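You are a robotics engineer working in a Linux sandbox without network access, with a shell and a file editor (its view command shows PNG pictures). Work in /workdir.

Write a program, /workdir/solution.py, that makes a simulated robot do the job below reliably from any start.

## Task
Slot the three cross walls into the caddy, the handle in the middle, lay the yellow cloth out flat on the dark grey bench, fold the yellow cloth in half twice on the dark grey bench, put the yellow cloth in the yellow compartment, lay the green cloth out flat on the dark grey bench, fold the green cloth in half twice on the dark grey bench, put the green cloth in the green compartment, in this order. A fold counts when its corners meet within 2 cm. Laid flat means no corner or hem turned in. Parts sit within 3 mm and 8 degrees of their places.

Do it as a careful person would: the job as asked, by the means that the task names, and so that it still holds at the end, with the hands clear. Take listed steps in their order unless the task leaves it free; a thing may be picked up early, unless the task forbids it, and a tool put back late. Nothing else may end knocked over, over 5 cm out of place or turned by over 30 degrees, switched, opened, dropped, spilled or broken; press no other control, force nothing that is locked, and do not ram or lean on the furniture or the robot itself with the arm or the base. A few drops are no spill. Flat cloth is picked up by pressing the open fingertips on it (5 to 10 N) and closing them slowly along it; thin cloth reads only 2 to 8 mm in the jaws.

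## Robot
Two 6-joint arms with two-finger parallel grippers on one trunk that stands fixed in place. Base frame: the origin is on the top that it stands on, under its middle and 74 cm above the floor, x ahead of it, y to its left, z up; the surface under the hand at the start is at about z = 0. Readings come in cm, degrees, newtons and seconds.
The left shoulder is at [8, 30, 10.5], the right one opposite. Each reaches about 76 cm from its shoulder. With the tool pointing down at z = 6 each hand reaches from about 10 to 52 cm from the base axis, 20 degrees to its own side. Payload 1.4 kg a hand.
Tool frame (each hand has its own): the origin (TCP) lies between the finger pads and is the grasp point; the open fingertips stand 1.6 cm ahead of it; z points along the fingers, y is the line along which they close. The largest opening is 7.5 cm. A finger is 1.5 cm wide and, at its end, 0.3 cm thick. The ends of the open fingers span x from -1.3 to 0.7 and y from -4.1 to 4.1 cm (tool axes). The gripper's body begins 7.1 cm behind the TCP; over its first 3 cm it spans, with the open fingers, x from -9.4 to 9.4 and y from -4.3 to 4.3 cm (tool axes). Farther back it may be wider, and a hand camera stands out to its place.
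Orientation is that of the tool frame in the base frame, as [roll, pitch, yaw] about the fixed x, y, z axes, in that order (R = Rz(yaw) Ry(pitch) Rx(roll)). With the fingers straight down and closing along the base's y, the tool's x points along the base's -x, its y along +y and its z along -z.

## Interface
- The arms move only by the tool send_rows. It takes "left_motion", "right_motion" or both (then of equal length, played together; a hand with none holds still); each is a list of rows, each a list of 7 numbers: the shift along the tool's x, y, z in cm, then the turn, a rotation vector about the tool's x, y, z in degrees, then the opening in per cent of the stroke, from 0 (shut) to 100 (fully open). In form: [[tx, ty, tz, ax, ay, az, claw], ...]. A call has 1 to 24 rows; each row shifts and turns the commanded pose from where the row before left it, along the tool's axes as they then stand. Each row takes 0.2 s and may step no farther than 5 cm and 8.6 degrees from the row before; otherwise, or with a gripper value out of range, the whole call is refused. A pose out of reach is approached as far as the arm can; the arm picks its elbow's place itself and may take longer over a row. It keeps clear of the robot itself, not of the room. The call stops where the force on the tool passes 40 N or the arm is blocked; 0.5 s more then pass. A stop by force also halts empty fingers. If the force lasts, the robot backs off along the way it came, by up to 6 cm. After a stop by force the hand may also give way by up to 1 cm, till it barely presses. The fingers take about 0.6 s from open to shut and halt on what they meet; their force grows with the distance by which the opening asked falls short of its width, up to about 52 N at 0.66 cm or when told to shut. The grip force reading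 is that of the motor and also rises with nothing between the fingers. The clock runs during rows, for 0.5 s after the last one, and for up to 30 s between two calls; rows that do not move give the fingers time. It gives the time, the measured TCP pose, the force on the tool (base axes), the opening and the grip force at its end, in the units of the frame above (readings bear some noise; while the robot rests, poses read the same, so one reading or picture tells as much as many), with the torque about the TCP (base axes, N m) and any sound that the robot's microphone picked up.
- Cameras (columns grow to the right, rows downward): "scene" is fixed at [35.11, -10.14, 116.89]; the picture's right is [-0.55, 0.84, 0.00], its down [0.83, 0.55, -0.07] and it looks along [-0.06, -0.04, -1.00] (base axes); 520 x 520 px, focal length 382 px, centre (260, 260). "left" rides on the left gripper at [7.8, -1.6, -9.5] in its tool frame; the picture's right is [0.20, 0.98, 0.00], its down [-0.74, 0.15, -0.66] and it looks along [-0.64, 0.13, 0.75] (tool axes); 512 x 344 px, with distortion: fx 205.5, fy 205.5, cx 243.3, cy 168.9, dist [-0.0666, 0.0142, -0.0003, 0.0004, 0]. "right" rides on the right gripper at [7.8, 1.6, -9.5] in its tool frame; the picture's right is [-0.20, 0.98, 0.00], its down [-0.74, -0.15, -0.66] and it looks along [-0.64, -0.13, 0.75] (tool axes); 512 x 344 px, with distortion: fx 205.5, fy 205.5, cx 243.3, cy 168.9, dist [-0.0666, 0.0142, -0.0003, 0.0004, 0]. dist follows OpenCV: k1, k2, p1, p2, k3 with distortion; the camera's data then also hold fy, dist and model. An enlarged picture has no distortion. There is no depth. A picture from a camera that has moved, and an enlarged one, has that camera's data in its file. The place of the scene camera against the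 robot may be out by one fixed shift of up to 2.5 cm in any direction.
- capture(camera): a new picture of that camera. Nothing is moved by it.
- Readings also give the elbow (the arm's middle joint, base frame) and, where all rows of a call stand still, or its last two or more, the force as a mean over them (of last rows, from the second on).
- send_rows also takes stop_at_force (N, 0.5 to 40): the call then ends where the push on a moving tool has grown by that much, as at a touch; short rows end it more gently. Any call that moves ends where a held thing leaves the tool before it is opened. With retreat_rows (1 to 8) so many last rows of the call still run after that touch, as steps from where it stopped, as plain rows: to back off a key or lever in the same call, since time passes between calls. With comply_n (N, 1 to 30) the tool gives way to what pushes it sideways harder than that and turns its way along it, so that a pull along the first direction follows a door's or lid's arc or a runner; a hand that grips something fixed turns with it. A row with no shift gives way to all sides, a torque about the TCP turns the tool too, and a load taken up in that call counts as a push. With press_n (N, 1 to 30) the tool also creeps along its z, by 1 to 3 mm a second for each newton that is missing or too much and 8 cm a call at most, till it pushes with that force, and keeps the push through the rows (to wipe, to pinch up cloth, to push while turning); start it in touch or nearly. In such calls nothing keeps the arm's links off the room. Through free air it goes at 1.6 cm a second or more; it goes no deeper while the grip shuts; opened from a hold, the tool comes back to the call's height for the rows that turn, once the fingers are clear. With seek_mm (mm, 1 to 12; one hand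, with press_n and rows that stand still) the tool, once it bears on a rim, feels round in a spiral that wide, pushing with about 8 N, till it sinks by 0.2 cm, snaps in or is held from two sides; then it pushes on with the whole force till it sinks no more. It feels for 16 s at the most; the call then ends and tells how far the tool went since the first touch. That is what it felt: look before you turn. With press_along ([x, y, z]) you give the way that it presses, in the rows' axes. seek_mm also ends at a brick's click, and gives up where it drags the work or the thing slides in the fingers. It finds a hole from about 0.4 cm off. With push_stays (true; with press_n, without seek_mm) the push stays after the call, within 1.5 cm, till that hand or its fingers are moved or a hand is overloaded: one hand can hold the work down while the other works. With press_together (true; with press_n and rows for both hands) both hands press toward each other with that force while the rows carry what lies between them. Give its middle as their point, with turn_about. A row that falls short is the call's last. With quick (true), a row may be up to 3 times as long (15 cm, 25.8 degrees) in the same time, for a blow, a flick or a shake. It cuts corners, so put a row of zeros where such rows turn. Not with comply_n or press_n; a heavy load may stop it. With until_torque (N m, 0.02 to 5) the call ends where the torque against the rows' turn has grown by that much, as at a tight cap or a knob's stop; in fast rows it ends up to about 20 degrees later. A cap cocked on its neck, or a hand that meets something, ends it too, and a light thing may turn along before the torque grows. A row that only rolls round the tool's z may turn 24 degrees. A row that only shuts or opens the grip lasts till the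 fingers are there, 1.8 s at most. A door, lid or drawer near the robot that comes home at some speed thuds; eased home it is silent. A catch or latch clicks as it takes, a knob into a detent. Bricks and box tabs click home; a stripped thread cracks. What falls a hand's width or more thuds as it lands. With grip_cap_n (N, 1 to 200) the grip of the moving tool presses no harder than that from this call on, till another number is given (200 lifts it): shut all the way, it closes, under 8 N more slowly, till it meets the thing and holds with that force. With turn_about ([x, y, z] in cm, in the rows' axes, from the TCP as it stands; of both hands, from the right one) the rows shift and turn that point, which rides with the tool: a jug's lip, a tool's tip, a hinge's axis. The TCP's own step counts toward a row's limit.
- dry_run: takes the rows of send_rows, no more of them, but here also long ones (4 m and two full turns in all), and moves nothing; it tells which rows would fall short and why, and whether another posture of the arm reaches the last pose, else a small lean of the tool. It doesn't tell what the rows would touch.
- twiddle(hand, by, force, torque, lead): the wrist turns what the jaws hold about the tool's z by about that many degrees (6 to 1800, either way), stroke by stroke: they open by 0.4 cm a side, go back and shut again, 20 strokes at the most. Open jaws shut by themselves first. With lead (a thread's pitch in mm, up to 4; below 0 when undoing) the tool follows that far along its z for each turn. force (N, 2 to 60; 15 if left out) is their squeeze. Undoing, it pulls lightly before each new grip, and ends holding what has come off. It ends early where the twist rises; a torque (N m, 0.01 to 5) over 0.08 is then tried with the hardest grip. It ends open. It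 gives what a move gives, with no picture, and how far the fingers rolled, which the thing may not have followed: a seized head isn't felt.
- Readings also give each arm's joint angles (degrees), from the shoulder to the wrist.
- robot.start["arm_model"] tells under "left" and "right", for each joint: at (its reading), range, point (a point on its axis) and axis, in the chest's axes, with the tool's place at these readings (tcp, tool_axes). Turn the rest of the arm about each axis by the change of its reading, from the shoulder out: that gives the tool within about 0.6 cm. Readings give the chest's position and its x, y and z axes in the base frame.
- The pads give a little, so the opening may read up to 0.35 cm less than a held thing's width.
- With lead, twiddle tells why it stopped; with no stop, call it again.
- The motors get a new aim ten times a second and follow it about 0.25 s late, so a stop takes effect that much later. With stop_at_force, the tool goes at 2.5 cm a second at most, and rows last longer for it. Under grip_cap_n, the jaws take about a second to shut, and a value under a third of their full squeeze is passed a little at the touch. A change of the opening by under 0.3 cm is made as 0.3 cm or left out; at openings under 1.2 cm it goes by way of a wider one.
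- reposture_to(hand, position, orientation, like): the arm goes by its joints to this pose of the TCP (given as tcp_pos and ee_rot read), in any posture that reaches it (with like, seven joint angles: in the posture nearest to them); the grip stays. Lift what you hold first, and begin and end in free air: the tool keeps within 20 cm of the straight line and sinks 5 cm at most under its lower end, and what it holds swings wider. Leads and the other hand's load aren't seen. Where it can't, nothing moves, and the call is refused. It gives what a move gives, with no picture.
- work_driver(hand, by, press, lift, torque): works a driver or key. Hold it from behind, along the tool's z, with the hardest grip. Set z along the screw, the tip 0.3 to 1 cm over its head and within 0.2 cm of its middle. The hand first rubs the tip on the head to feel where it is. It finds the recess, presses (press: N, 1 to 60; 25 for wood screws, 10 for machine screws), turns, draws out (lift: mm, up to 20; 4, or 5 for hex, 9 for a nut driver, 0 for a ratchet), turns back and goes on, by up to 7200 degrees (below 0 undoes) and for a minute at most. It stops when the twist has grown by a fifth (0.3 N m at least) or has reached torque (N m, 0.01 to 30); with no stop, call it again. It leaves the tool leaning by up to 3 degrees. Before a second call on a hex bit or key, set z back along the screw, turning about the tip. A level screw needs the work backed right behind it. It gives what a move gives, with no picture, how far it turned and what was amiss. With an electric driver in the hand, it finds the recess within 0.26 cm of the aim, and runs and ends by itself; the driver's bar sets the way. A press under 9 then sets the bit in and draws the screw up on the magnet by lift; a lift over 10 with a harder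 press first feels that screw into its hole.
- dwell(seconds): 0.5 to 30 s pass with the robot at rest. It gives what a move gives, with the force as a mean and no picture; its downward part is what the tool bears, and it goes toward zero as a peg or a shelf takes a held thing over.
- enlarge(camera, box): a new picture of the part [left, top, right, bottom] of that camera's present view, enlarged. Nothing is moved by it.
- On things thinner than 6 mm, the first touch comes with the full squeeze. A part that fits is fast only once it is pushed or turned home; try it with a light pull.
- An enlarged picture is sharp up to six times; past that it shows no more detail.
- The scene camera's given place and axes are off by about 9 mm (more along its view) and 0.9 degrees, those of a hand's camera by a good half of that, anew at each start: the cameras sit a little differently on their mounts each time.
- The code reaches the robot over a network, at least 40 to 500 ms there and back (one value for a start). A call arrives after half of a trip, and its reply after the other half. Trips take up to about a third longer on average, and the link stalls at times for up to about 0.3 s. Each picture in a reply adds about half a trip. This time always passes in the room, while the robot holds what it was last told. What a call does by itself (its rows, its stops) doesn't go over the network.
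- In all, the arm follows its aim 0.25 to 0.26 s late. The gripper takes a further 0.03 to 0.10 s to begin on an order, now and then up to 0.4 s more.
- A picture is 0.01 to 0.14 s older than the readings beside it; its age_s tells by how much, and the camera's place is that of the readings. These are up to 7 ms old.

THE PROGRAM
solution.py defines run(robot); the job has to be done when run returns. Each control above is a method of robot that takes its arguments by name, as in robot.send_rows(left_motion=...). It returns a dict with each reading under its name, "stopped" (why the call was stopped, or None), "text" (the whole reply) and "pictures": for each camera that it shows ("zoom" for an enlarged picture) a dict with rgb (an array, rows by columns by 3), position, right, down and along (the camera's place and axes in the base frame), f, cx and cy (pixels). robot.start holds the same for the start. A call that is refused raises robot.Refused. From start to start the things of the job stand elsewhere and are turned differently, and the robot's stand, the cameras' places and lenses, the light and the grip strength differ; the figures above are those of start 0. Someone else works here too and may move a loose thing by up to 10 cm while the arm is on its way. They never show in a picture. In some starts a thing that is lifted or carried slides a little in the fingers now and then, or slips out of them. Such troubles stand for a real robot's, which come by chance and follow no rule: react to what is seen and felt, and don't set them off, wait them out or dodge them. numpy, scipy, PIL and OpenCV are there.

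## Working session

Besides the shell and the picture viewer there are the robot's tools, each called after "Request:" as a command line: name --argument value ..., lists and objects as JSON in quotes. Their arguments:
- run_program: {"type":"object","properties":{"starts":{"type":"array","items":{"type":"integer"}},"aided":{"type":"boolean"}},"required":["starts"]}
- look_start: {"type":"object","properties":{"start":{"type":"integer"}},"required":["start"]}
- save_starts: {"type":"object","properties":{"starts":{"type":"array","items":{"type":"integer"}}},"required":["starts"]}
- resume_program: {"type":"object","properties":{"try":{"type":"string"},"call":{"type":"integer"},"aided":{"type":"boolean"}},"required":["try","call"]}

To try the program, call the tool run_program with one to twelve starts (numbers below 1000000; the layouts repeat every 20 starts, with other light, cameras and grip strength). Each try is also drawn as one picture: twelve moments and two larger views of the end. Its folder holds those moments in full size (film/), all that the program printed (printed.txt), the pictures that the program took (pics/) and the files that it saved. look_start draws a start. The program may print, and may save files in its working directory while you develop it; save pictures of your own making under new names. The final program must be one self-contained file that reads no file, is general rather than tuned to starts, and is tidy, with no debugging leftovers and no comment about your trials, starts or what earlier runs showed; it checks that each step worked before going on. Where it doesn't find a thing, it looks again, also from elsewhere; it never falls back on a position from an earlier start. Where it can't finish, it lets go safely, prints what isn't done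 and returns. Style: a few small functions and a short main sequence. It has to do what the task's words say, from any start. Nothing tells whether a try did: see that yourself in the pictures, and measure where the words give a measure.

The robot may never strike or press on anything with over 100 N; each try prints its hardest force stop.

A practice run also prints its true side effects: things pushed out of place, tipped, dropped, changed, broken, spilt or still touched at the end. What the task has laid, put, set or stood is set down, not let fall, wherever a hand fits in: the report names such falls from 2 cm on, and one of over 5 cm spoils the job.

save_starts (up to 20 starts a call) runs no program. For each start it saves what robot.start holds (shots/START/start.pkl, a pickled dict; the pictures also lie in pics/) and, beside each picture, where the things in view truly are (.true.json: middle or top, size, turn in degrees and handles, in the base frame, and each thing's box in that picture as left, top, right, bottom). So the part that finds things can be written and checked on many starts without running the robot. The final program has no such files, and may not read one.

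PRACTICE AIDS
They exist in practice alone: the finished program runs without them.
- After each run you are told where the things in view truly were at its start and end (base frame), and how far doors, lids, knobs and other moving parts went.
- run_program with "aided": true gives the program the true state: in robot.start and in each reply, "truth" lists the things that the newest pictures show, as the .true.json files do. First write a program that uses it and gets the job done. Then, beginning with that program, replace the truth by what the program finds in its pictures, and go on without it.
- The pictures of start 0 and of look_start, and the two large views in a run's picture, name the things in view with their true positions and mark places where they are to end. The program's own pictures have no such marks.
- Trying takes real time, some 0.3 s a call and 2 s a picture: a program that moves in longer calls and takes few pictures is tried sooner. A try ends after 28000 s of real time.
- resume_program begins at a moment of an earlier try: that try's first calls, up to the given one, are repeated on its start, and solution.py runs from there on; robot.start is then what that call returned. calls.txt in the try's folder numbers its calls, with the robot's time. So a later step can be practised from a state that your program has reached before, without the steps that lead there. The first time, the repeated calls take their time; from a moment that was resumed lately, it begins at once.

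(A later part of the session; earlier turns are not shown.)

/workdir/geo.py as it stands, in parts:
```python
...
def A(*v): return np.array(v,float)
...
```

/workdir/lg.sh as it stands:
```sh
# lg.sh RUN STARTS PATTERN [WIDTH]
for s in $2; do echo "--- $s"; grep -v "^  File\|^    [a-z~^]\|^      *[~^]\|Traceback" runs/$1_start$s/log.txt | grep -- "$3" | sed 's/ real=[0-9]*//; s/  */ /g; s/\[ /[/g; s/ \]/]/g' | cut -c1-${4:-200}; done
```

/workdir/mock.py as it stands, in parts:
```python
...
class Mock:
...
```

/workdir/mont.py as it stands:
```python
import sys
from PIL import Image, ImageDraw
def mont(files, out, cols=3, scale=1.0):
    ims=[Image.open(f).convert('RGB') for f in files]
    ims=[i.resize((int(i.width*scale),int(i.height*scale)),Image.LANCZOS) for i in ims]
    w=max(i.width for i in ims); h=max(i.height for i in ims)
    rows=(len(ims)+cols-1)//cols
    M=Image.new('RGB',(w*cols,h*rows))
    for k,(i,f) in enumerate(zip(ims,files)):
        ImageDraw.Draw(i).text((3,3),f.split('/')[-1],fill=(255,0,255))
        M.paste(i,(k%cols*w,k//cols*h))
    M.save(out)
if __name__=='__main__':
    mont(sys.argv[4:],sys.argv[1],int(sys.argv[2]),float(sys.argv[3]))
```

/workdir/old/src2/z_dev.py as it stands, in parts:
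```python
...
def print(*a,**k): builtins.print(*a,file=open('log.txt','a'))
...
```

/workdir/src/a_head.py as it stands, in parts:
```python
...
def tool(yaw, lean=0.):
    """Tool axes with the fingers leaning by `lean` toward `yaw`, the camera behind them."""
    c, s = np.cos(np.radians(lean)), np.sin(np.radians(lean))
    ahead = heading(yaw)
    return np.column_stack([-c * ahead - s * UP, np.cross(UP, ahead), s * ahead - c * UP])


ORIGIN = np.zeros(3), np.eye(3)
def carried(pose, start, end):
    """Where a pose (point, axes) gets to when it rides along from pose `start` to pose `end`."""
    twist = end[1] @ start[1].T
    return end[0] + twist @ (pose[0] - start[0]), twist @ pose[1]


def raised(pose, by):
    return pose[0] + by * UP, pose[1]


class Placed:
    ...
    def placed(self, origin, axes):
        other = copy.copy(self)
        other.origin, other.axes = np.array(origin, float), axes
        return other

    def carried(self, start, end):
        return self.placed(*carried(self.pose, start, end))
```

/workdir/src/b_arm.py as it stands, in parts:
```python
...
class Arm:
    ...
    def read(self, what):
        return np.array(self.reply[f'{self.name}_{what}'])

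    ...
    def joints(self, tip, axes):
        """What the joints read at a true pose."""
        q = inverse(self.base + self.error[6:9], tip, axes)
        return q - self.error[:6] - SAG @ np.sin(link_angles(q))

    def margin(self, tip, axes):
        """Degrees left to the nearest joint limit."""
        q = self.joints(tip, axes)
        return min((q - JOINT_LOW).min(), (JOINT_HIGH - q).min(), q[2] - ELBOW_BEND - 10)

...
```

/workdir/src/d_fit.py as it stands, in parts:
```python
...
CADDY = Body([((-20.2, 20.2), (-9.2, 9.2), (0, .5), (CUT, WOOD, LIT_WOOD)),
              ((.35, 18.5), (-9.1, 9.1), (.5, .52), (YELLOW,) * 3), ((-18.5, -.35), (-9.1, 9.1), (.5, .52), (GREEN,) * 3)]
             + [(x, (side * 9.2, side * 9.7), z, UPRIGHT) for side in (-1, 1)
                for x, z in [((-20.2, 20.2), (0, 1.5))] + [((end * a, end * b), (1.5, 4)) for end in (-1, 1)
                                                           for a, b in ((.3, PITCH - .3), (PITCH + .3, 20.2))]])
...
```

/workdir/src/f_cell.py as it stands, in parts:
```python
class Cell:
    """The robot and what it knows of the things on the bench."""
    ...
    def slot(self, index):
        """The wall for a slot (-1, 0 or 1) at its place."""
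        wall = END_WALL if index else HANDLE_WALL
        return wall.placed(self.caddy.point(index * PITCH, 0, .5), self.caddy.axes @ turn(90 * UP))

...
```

View /workdir/v/m.png

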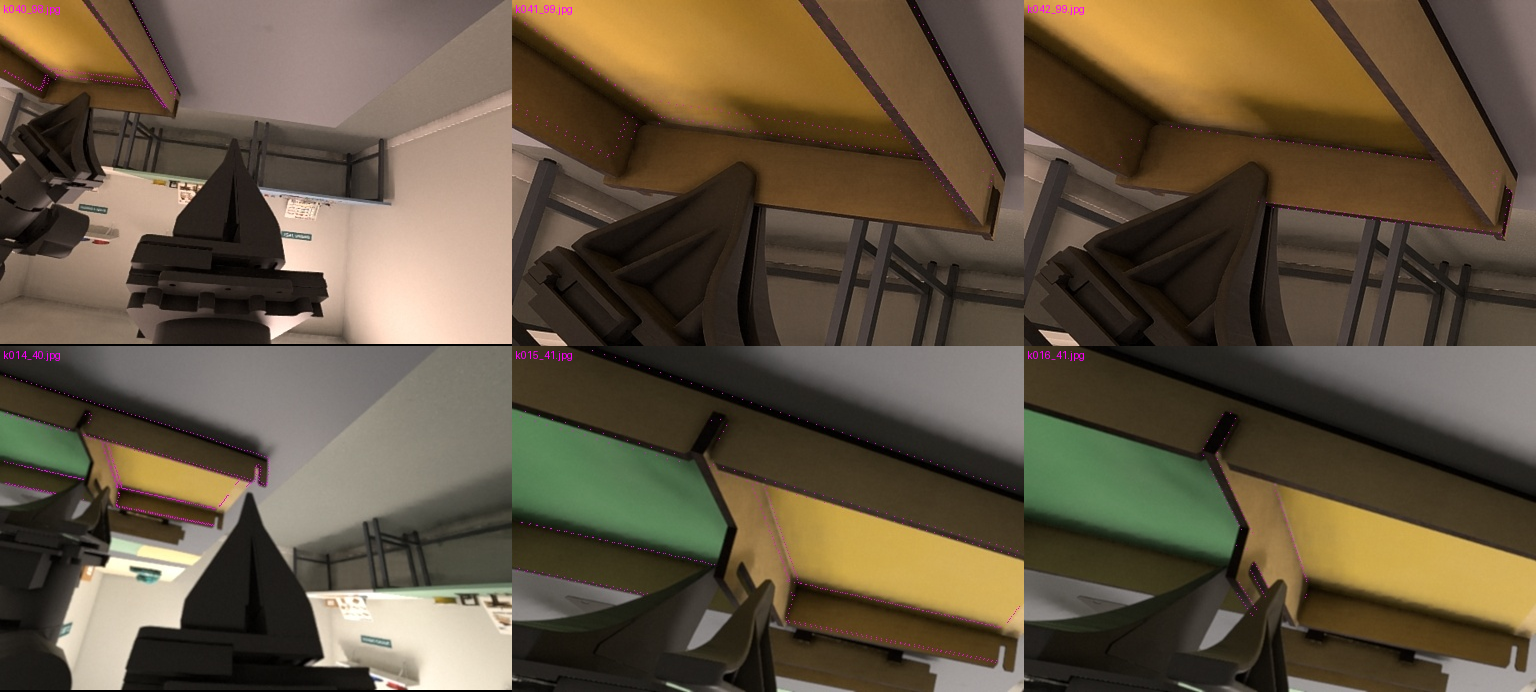

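```bash
cd /workdir; cat > t23.py <<'E'
import glob,pickle,json,os
src=''.join(open(f).read() for f in sorted(glob.glob('src/[a-z]_*.py')))
exec(src)
from mock import Mock
m=Mock(0); cell=Cell(m); arm=cell.right
cell.caddy=CADDY.placed(A(31,5.5,0),np.eye(3))
for off in (-2,-4,-6):
  for lean in (25,30,35,40,45,50):
    p=carried((A(off,0,1.8),tool(0,lean)),ORIGIN,cell.slot(1).pose)
    print(off,lean,arm.joints(*p),'%.1f %.1f'%(arm.margin(*p),arm.margin(*raised(p,7.6))), arm.eye.carried(ORIGIN,p).origin)
E
python3 t23.py; cat t21.py; sed -n 1,60p geo.py
```

```text
-2 25 [ 34.22  70.34  13.71  80.93  20.46 -53.12] -10.1 -10.1 [48.17 -8.19  9.02]
-2 30 [ 32.77  60.19  34.64  67.48  24.86 -53.38] 10.9 -10.1 [48.17 -8.73  7.98]
-2 35 [ 31.32  54.47  46.9   58.29  29.34 -53.4 ] 23.1 -10.1 [48.17 -9.18  6.89]
-2 40 [ 29.87  50.63  55.73  50.6   33.88 -53.14] 32.0 5.7 [48.17 -9.53  5.77]
-2 45 [ 28.44  47.79  62.99  43.39  38.45 -52.55] 39.2 20.5 [48.17 -9.78  4.62]
-2 50 [ 27.05  45.64  69.32  36.22  43.02 -51.54] 45.0 30.4 [48.17 -9.93  3.45]
-4 25 [ 32.39  62.1   29.77  73.79  20.91 -55.01] 6.0 -10.1 [ 48.17 -10.19   9.02]
-4 30 [ 30.88  55.43  43.57  64.15  25.41 -55.37] 19.8 -10.1 [ 48.17 -10.73   7.98]
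-4 35 [ 29.37  51.22  52.76  56.72  29.99 -55.51] 29.0 -10.1 [ 48.17 -11.18   6.89]
-4 40 [ 27.86  48.1   60.15  49.99  34.63 -55.39] 36.4 14.6 [ 48.17 -11.53   5.77]
-4 45 [ 26.38  45.7   66.5   43.48  39.31 -54.96] 42.7 25.4 [ 48.17 -11.78   4.62]
-4 50 [ 24.93  43.88  72.16  36.92  44.   -54.12] 44.0 33.8 [ 48.17 -11.93   3.45]
-6 25 [ 30.48  56.52  40.41  69.45  21.36 -57.  ] 16.6 -10.1 [ 48.17 -12.19   9.02]
-6 30 [ 28.92  51.93  49.97  62.17  25.95 -57.47] 25.8 -10.1 [ 48.17 -12.73   7.98]
-6 35 [ 27.34  48.56  57.47  55.81  30.63 -57.74] 32.2 7.8 [ 48.17 -13.18   6.89]
-6 40 [ 25.78  45.95  63.83  49.84  35.37 -57.77] 38.2 19.8 [ 48.17 -13.53   5.77]
-6 45 [ 24.24  43.93  69.43  43.98  40.15 -57.51] 44.0 27.1 [ 48.17 -13.78   4.62]
-6 50 [ 22.75  42.39  74.5   38.02  44.95 -56.89] 43.1 33.9 [ 48.17 -13.93   3.45]
# offline check of the cloth moves with the mock robot
import sys,os,subprocess
src=''.join(open(f).read() for f in sorted(__import__('glob').glob('/workdir/src/[a-z]_*.py')))
exec(src); from mock import Mock; import geo
m=Mock(12); cell,extra=restore(m,'032_start12','once'); os.makedirs('/tmp/mock',exist_ok=True); os.chdir('/tmp/mock'); os.system('rm -f *')
worst=[]; Arm.pose=property(lambda a:a.aim)
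send0=send
def send(rows,**k):
    P=[]
    for a in cell.arms:
        p,R=np.array(m.r[a.name+'_tcp_pos']),Rotation.from_euler('xyz',m.r[a.name+'_ee_rot'],degrees=True).as_matrix(); L=[]
        for r in rows.get(a,[[0]*7]*len(list(rows.values())[0])):
            p=p+R@r[:3]; R=R@turn(r[3:6]); L.append(a.true((p+TIP*R[:,2],R)))
        P.append(L)
    send0(rows,**k)
    if not cell.left.push:
        for l,r in zip(*P):
            c=geo.clear(l,r); worst.append((round(c[0],1),c[1:],l[0].round(),r[0].round()))
for a in cell.arms: m.reposture_to(a.name,(a.command[0]-TIP*a.command[1][:,2]).tolist(),Rotation.from_matrix(a.command[1]).as_euler('xyz',degrees=True).tolist())
def square(c,ang,sx,sy):
    g=ground_grid((-sx/2,-sy/2),(sx/2,sy/2),CELL).reshape(-1,3); return Patch(at(c)+g@turn(ang*UP).T,ang)
see_cloth=lambda *a,**k:None; true_cloth=lambda *a:''; look=lambda a:a.eye
for v in (2,3):
    DEV['v']=v; DEV['colour']='yellow'
    for name,f in (('F1',lambda:fold_once(cell,'yellow',square((32,-26.6),-8,28.2,28.2))),('F2',lambda:fold_twice(cell,'yellow',square((32.6,-22.2),-35,14.5,28.4))),
        ('PY',lambda:put_in(cell,'yellow',square((38,-24.5) if v&1 else (33,-20.5),0,14.5,14.2))),('PG',lambda:put_in(cell,'green',square((38,-24.5) if v&1 else (33,-20.5),0,14.5,14.2)))):
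        cell.stand_aside(); worst.clear()
        try: f(); print(v,name,min(worst,key=lambda w:w[0]))
        except Exception as e: print(v,name,traceback.format_exc()[-400:])
exec(open('/workdir/src/a_head.py').read()+open('/workdir/src/b_arm.py').read())
np.set_printoptions(precision=1,suppress=True,linewidth=200)
def A(*v): return np.array(v,float)
BL,BR=A(6,30,10.5),A(6,-30,10.5)
def marg(b,p,R):
    q=inverse(b,p,R); return min((q-JOINT_LOW).min(),(JOINT_HIGH-q).min(),q[2]-ELBOW_BEND-10),q
def spheres(b,p,R,side,w=5.5):
    q=inverse(b,p,R); an=link_angles(q); o=heading(q[0]); S=[]
    pts=[b+SHOULDER*o]
    for l,a in zip(LINKS,an): pts.append(pts[-1]+l*(np.sin(a)*o+np.cos(a)*UP))
    for t in np.linspace(0,1,10): S.append((*(pts[0]+t*(pts[1]-pts[0])),4.5))
    for t in np.linspace(0,1,10): S.append((*(pts[1]+t*(pts[2]-pts[1])),4.))
    out=np.sin(an[2]-np.pi/2)*o+np.cos(an[2]-np.pi/2)*UP
    for t in (0,4,7.5): S.append((*(pts[3]+t*out),3.6))
    for z in (-10,-13,-16,-19): S.append((*(p+R@A(-4.4,0,z)),3.1))
    S.append((*(p+R@A(8,-1.6*side,-12)),1.7)); S.append((*(p+R@A(3,-1*side,-12.7)),.6)); S.append((*(p+R@A(-8.2,0,-11)),1.4))
    for y in (-3.5,0,3.5):
        for x in (-8.2,-4.4,-.8): S.append((*(p+R@A(x,y,-8)),1.2))
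    return np.array(S)
def clear(l,r):
    a,b=spheres(BL,*l,1),spheres(BR,*r,-1)
    d=np.linalg.norm(a[:,None,:3]-b[None,:,:3],axis=2)-a[:,None,3]-b[None,:,3]
    i,j=np.unravel_index(d.argmin(),d.shape); return d.min(),i,j
def pair(c,psi,half,ll,rl,face=False,tilt=0,way=None):
    d=heading(psi); T=np.eye(3) if not tilt else turn(tilt*np.cross(UP,heading(way)))
    return (c-half*d,T@tool(psi,ll)),(c+half*d,T@tool(psi+180*face,rl))
def show(tag,l,r):
    ml,ql=marg(BL,*l); mr,qr=marg(BR,*r); c=clear(l,r)
    print(f'{tag:34s} L {ml:5.1f} {ql} R {mr:5.1f} {qr} clear {c[0]:.1f} {c[1]},{c[2]}')
if __name__=='__main__':
    for psi,ry,rl,ll,h in ((-60,0,-25,25,4.5),(-60,0,-15,20,5.65),(-60,0,-5,15,7.5),(-70,1,25,25,5.35),(-70,1,15,20,7.4),(-30,0,-20,20,5.75)):
        show(f'meas {psi} {ry} {rl} {ll}',*pair(A(34,-19,5),psi,h,ll,rl,ry))
    for c in ((26,-21),(31,-22.7),(34,-22)):
        for psi in (0,-10,-20,-35,-50):
            for ll,rl in ((25,-20),(35,-12)): show(f'{c} {psi} {ll} {rl}',*pair(A(*c,0),psi,5.75,ll,rl))
```

```bash
cd /workdir; grep -A100 "^## yellowflat" runs/037_start4/log.txt | grep -v "^  File\|^    [a-z~^]\|^      *[~^]\|Traceback" | sed 's/ real=[0-9]*//; s/  */ /g; s/\[ /[/g; s/ \]/]/g' | cut -c1-230; ls runs/037_start4 | grep "^k.*[chl].jpg"
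```

```text
## yellowflat call 142 t=208.6
 fold once [33.86 -12.59 0.] [31.39 -40.75 0.] lean 20
 touch l t=221.4 c=148 tip=[33.75 -14.53 0.51] d=[0.06 0.05 0.29] dR=[-0. -0.1 -0.2] F=[3. -4.1 6.] w=5.47
 touch r t=221.4 c=148 tip=[31.42 -38.82 0.24] d=[-0.14 -0.07 0.13] dR=[-0.3 -0. -0.3] F=[-0.4 -0.6 4.] w=5.51
 level 0.21 push 8.0 l t=222.9 c=149 tip=[33.69 -14.43 0.33] d=[0.01 0.15 0.11] dR=[0.2 0. -0.3] F=[1. -0.9 11.7] w=5.47
 level -0.25 push 8.0 r t=222.9 c=149 tip=[31.38 -38.82 0.18] d=[-0.18 -0.06 0.07] dR=[-0.2 0.2 -0.4] F=[0.3 -0.6 11.8] w=5.51
 level -0.30 push 8.0 l t=223.7 c=150 tip=[33.76 -14.35 0.3] d=[0.08 0.23 0.1] dR=[0.4 -0.8 -0.2] F=[-5.3 5.2 9.3] w=5.47
 level 0.33 push 8.0 r t=223.7 c=150 tip=[31.4 -38.81 0.19] d=[-0.16 -0.06 0.11] dR=[-0.2 -0.4 -0.3] F=[-5. 1.1 11.4] w=5.47
 level -0.19 push 8.0 l t=224.6 c=151 tip=[33.64 -14.48 0.34] d=[-0.05 0.1 0.17] dR=[0.3 -0.3 -0.4] F=[0.9 -2.6 13.1] w=5.47
 level 0.20 push 8.0 r t=224.6 c=151 tip=[31.39 -38.89 0.19] d=[-0.17 -0.13 0.14] dR=[-0. 0. -0.6] F=[1.3 0. 10.5] w=5.47
 level 0.13 push 8.0 l t=225.4 c=152 tip=[33.63 -14.48 0.38] d=[-0.06 0.1 0.25] dR=[0.2 -0.2 -0.4] F=[2.3 -3.1 10.8] w=5.47
 level -0.23 push 8.0 r t=225.4 c=152 tip=[31.39 -38.86 0.2] d=[-0.17 -0.1 0.18] dR=[-0.1 -0. -0.1] F=[2.4 0.6 8.5] w=5.51
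 level 0.09 push 8.0 l t=226.3 c=153 tip=[33.84 -14.36 0.33] d=[0.15 0.22 0.23] dR=[0. -0.4 -0.1] F=[-1.5 2.8 9.8] w=5.47
 level -0.23 push 8.0 r t=226.3 c=153 tip=[31.42 -38.73 0.2] d=[-0.14 0.02 0.21] dR=[-0.1 -0.2 0.2] F=[-1.5 1.4 9.4] w=5.51
 pinched l t=243.5 c=154 tip=[33.87 -14.45 0.34] d=[0.19 0.13 0.24] dR=[-0.2 -0.3 -0.2] F=[-2.2 2.3 7.6] w=0.2
 pinched r t=243.5 c=154 tip=[31.37 -38.75 0.19] d=[-0.19 0. 0.2] dR=[-0.1 0.1 0.2] F=[-1.7 0.7 8.2] w=0.17
 hung l t=250.2 c=156 tip=[51.88 -20.88 14.83] d=[-0.21 0.18 -0.35] dR=[0.2 1.1 0.6] F=[-5.6 5.3 -2.1] w=0.2
 hung r t=250.2 c=157 tip=[37.9 -41.11 14.77] d=[-0.26 0.01 -0.34] dR=[0.1 1.3 0.9] F=[0.6 -0.9 2.1] w=0.2
 hung TRUE open 0.18 top 15.9 d [1.7 2.6 26.6 27.9 28.1 29.5] corners [37.5 -44.6 3.4] [54.1 -21.9 3.5] [53. -19.6 4.1] [38. -43. 2.9]
 laid l t=256.2 c=159 tip=[34.74 -9.27 1.4] d=[-0.26 -0.19 -0.01] dR=[-0.4 0.3 -0.2] F=[3.3 -4.2 1.1] w=0.2
 laid r t=256.2 c=160 tip=[21.39 -29.28 1.41] d=[0.38 -0.17 0.1] dR=[0.1 -0.6 -0.1] F=[1.3 -1.4 1.3] w=0.17
 laid TRUE open 0.5 top 2.8 d [1.8 2.3 26.5 27.9 28.2 29.7] corners [30.3 -38.6 0.1] [45.4 -14.8 0.1] [44.6 -12.6 0.1] [30.6 -36.8 0.1]
 see yellow at [32.24 -22.09] -33.7 size [14.34 29.38] area 384 TRUE open 0.55 top 2.2 d [1.8 2.1 26.5 27.7 28.2 29.4] corners [30.1 -38.6 0.1] [45.6 -15. 0.1] [44.8 -13.1 0.1] [30.5 -36.8 0.1]
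## yellowonce call 166 t=267.1
 fold twice [26.21 -18.79 0.] [37.57 -26.44 0.]
 touch l t=277.6 c=171 tip=[27.69 -20.13 0.79] d=[-0.01 -0.34 0.46] dR=[-0.6 -0.2 0.1] F=[0.2 -1.4 4.8] w=5.51
 touch r t=277.6 c=171 tip=[35.8 -25.37 0.5] d=[-0.02 -0.1 0.28] dR=[-0.2 -0.2 0.1] F=[1.1 -0.6 2.7] w=5.51
 level -0.25 push 8.0 l t=279.0 c=172 tip=[27.59 -20.1 0.56] d=[-0.12 -0.31 0.22] dR=[-0.5 0. -0.2] F=[-0.3 -0.7 10.] w=5.51
 level 0.10 push 8.0 r t=279.0 c=172 tip=[35.96 -25.48 0.31] d=[0.13 -0.21 0.09] dR=[-0.6 -0.6 -0.1] F=[3.4 -1.7 13.3] w=5.51
 level 0.27 push 8.0 l t=279.9 c=173 tip=[27.45 -20.16 0.58] d=[-0.25 -0.36 0.27] dR=[-0.8 0.5 -0.4] F=[-1.4 5.1 8.6] w=5.51
 level 0.02 push 8.0 r t=279.9 c=173 tip=[35.99 -25.48 0.32] d=[0.16 -0.21 0.13] dR=[0.3 -1.2 -0.1] F=[-3.1 -0.2 12.3] w=5.51
 level 0.13 push 8.0 l t=280.7 c=174 tip=[27.64 -20.1 0.6] d=[-0.06 -0.31 0.32] dR=[-0.5 0.2 -0.1] F=[0.1 -2.4 12.3] w=5.51
 level 0.02 push 8.0 r t=280.7 c=174 tip=[35.99 -25.48 0.32] d=[0.16 -0.21 0.13] dR=[0.3 -1.2 -0.1] F=[-3.1 -0.2 12.3] w=5.51
 level -0.19 push 8.0 l t=281.6 c=175 tip=[27.62 -20.11 0.63] d=[-0.08 -0.32 0.38] dR=[-0.5 -0. -0.1] F=[0.1 -4.6 10.5] w=5.51
 level 0.02 push 8.0 r t=281.6 c=175 tip=[35.99 -25.48 0.32] d=[0.16 -0.21 0.13] dR=[0.3 -1.2 -0.1] F=[-3.1 -0.2 12.3] w=5.51
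 level -0.11 push 8.0 l t=282.4 c=176 tip=[27.44 -20.18 0.61] d=[-0.26 -0.38 0.4] dR=[-0.8 -0.1 -0.3] F=[-0.2 -1.4 9.5] w=5.51
 level 0.02 push 8.0 r t=282.4 c=176 tip=[35.99 -25.48 0.32] d=[0.16 -0.21 0.13] dR=[0.3 -1.2 -0.1] F=[-3.1 -0.2 12.3] w=5.51
 pinched l t=289.9 c=177 tip=[27.48 -20.22 0.7] d=[-0.23 -0.42 0.49] dR=[-0.9 -0.2 -0.2] F=[-0.4 -0.2 9.2] w=0.82
 pinched r t=289.9 c=177 tip=[35.61 -25.56 0.38] d=[-0.21 -0.29 0.19] dR=[-0.4 0.2 0.1] F=[0. -1. 12.7] w=0.31
 hung l t=298.2 c=180 tip=[48.75 -15.68 15.78] d=[-0.08 0.14 0.44] dR=[-0.7 0. 0.5] F=[-4.1 4.6 -2.7] w=0.2
 hung r t=298.2 c=181 tip=[48.55 -25.63 15.29] d=[-0.34 -0.08 0.04] dR=[0.1 -0.1 0.1] F=[-3.7 0.7 -1.1] w=0.24
 hung TRUE open 0.12 top 17.2 d [4.1 4.2 5. 6. 6.1 7.2] corners [47.3 -29.7 5.7] [50.7 -27.7 4.4] [48.9 -24.3 1.2] [46.1 -23.9 4.1]
 laid l t=303.9 c=183 tip=[28.52 -16.13 1.94] d=[0.66 -0.3 0.44] dR=[-0.7 -1.5 0.7] F=[2. -3.9 1.3] w=0.24
 laid r t=303.9 c=184 tip=[27.98 -25.41 1.51] d=[0.07 0.14 0.11] dR=[-0.1 -0.5 0.3] F=[2.9 0.5 0.7] w=0.24
 laid TRUE open 0.31 top 3.3 d [4.3 4.9 6.3 10.5 10.8 15.] corners [35.8 -30.4 0.1] [39.8 -27.7 0.1] [44.8 -18.5 0.1] [42.4 -22. 0.4]
 see yellow at [35.89 -21.19] 16.1 size [19.36 16.75] area 218 TRUE open 0.33 top 3.2 d [4.3 5. 6.4 10.6 10.9 15.2] corners [35.7 -30.5 0.1] [39.9 -27.9 0.1] [45.1 -18.7 0.1] [42.5 -22.1 0.3]
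## yellowtwice call 189 t=312.8
 put in [27.65 -21.59 0.] -87.21976807336382 -> [30.8 5.3 0.5] -90.36980740393538
 touch l t=325.5 c=195 tip=[27.42 -16.15 0.72] d=[0.04 -0.16 0.48] dR=[-0.4 -0.3 -0.3] F=[-0.4 0.5 2.9] w=5.54
 touch r t=325.5 c=195 tip=[27.83 -27.21 0.52] d=[-0.1 -0.03 0.11] dR=[-0.1 -0.4 0.5] F=[0.1 0.8 1.9] w=5.51
 level -0.20 push 8.0 l t=327.1 c=196 tip=[27.34 -16.18 0.39] d=[-0.04 -0.19 0.15] dR=[-0.1 -0.8 -0.4] F=[-1.1 1.8 10.4] w=5.51
 level 0.19 push 8.0 r t=327.1 c=196 tip=[27.92 -27.38 0.41] d=[-0. -0.2 -0.01] dR=[-0.6 -0.8 0.9] F=[-1.1 -0.8 10.8] w=5.51
 level 0.19 push 8.0 l t=327.9 c=197 tip=[27.38 -16.17 0.42] d=[0. -0.17 0.21] dR=[0. -0.5 -0.3] F=[1.4 -3.4 13.1] w=5.51
 level -0.30 push 8.0 r t=327.9 c=197 tip=[27.94 -27.42 0.43] d=[0.02 -0.23 0.05] dR=[-0.7 -0.3 0.7] F=[2.9 0.3 10.1] w=5.51
 level 0.05 push 8.0 l t=328.7 c=198 tip=[27.55 -16.08 0.39] d=[0.17 -0.09 0.21] dR=[-0.1 -0.9 -0.1] F=[-1.5 2.8 9.8] w=5.51
 level -0.13 push 8.0 r t=328.7 c=198 tip=[27.9 -27.37 0.42] d=[-0.02 -0.19 0.07] dR=[-0.7 -0.4 0.6] F=[-1.5 0.5 10.5] w=5.51
 level 0.05 push 8.0 l t=329.7 c=199 tip=[27.55 -16.08 0.39] d=[0.17 -0.09 0.21] dR=[-0.1 -0.9 -0.1] F=[-1.5 2.8 9.8] w=5.51
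 level 0.27 push 8.0 r t=329.7 c=199 tip=[27.87 -27.34 0.42] d=[-0.05 -0.16 0.1] dR=[-0.7 -0.7 0.5] F=[-2.8 0.9 8.4] w=5.51
 level 0.05 push 8.0 l t=330.5 c=200 tip=[27.55 -16.08 0.39] d=[0.17 -0.09 0.21] dR=[-0.1 -0.9 -0.1] F=[-1.5 2.8 9.8] w=5.51
 level 0.16 push 8.0 r t=330.5 c=200 tip=[27.93 -27.45 0.41] d=[0.01 -0.26 0.12] dR=[-0.7 -0.5 0.3] F=[-0.4 1.1 7.2] w=5.51
 pinched l t=343.0 c=201 tip=[27.76 -16.21 0.43] d=[0.38 -0.22 0.25] dR=[-0.5 -0.8 -0.4] F=[-1.3 1.4 10.6] w=0.41
 pinched r t=343.0 c=201 tip=[28.7 -27.46 0.47] d=[0.78 -0.28 0.18] dR=[-0.5 -2.5 0.4] F=[-1. 1.3 7.8] w=0.0
 STOP 203 stopped in row 3 (right hand): the held thing left the tool; the commanded pose is now the measured one
 (at([place[0] + RUN, -12], 18), angle, 20), (place + [RUN, 0, 18], angle, 20), over=2)
<run_path>.Slipped: stopped in row 3 (right hand): the held thing left the tool; the commanded pose is now the measured one

k060_133c.jpg
k061_142c.jpg
k062_157h.jpg
k063_158h.jpg
k064_160l.jpg
k065_161l.jpg
k066_166c.jpg
k067_181h.jpg
k068_182h.jpg
k069_184l.jpg
k070_185l.jpg
k071_189c.jpg
```

```bash
cd /workdir; R=runs/037_start4; python3 mont.py v/m.png 4 0.9 $R/k062_157h.jpg $R/k063_158h.jpg $R/k065_161l.jpg $R/k066_166c.jpg $R/k067_181h.jpg $R/k068_182h.jpg $R/k069_184l.jpg $R/k071_189c.jpg
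```

```text
(no output)
```

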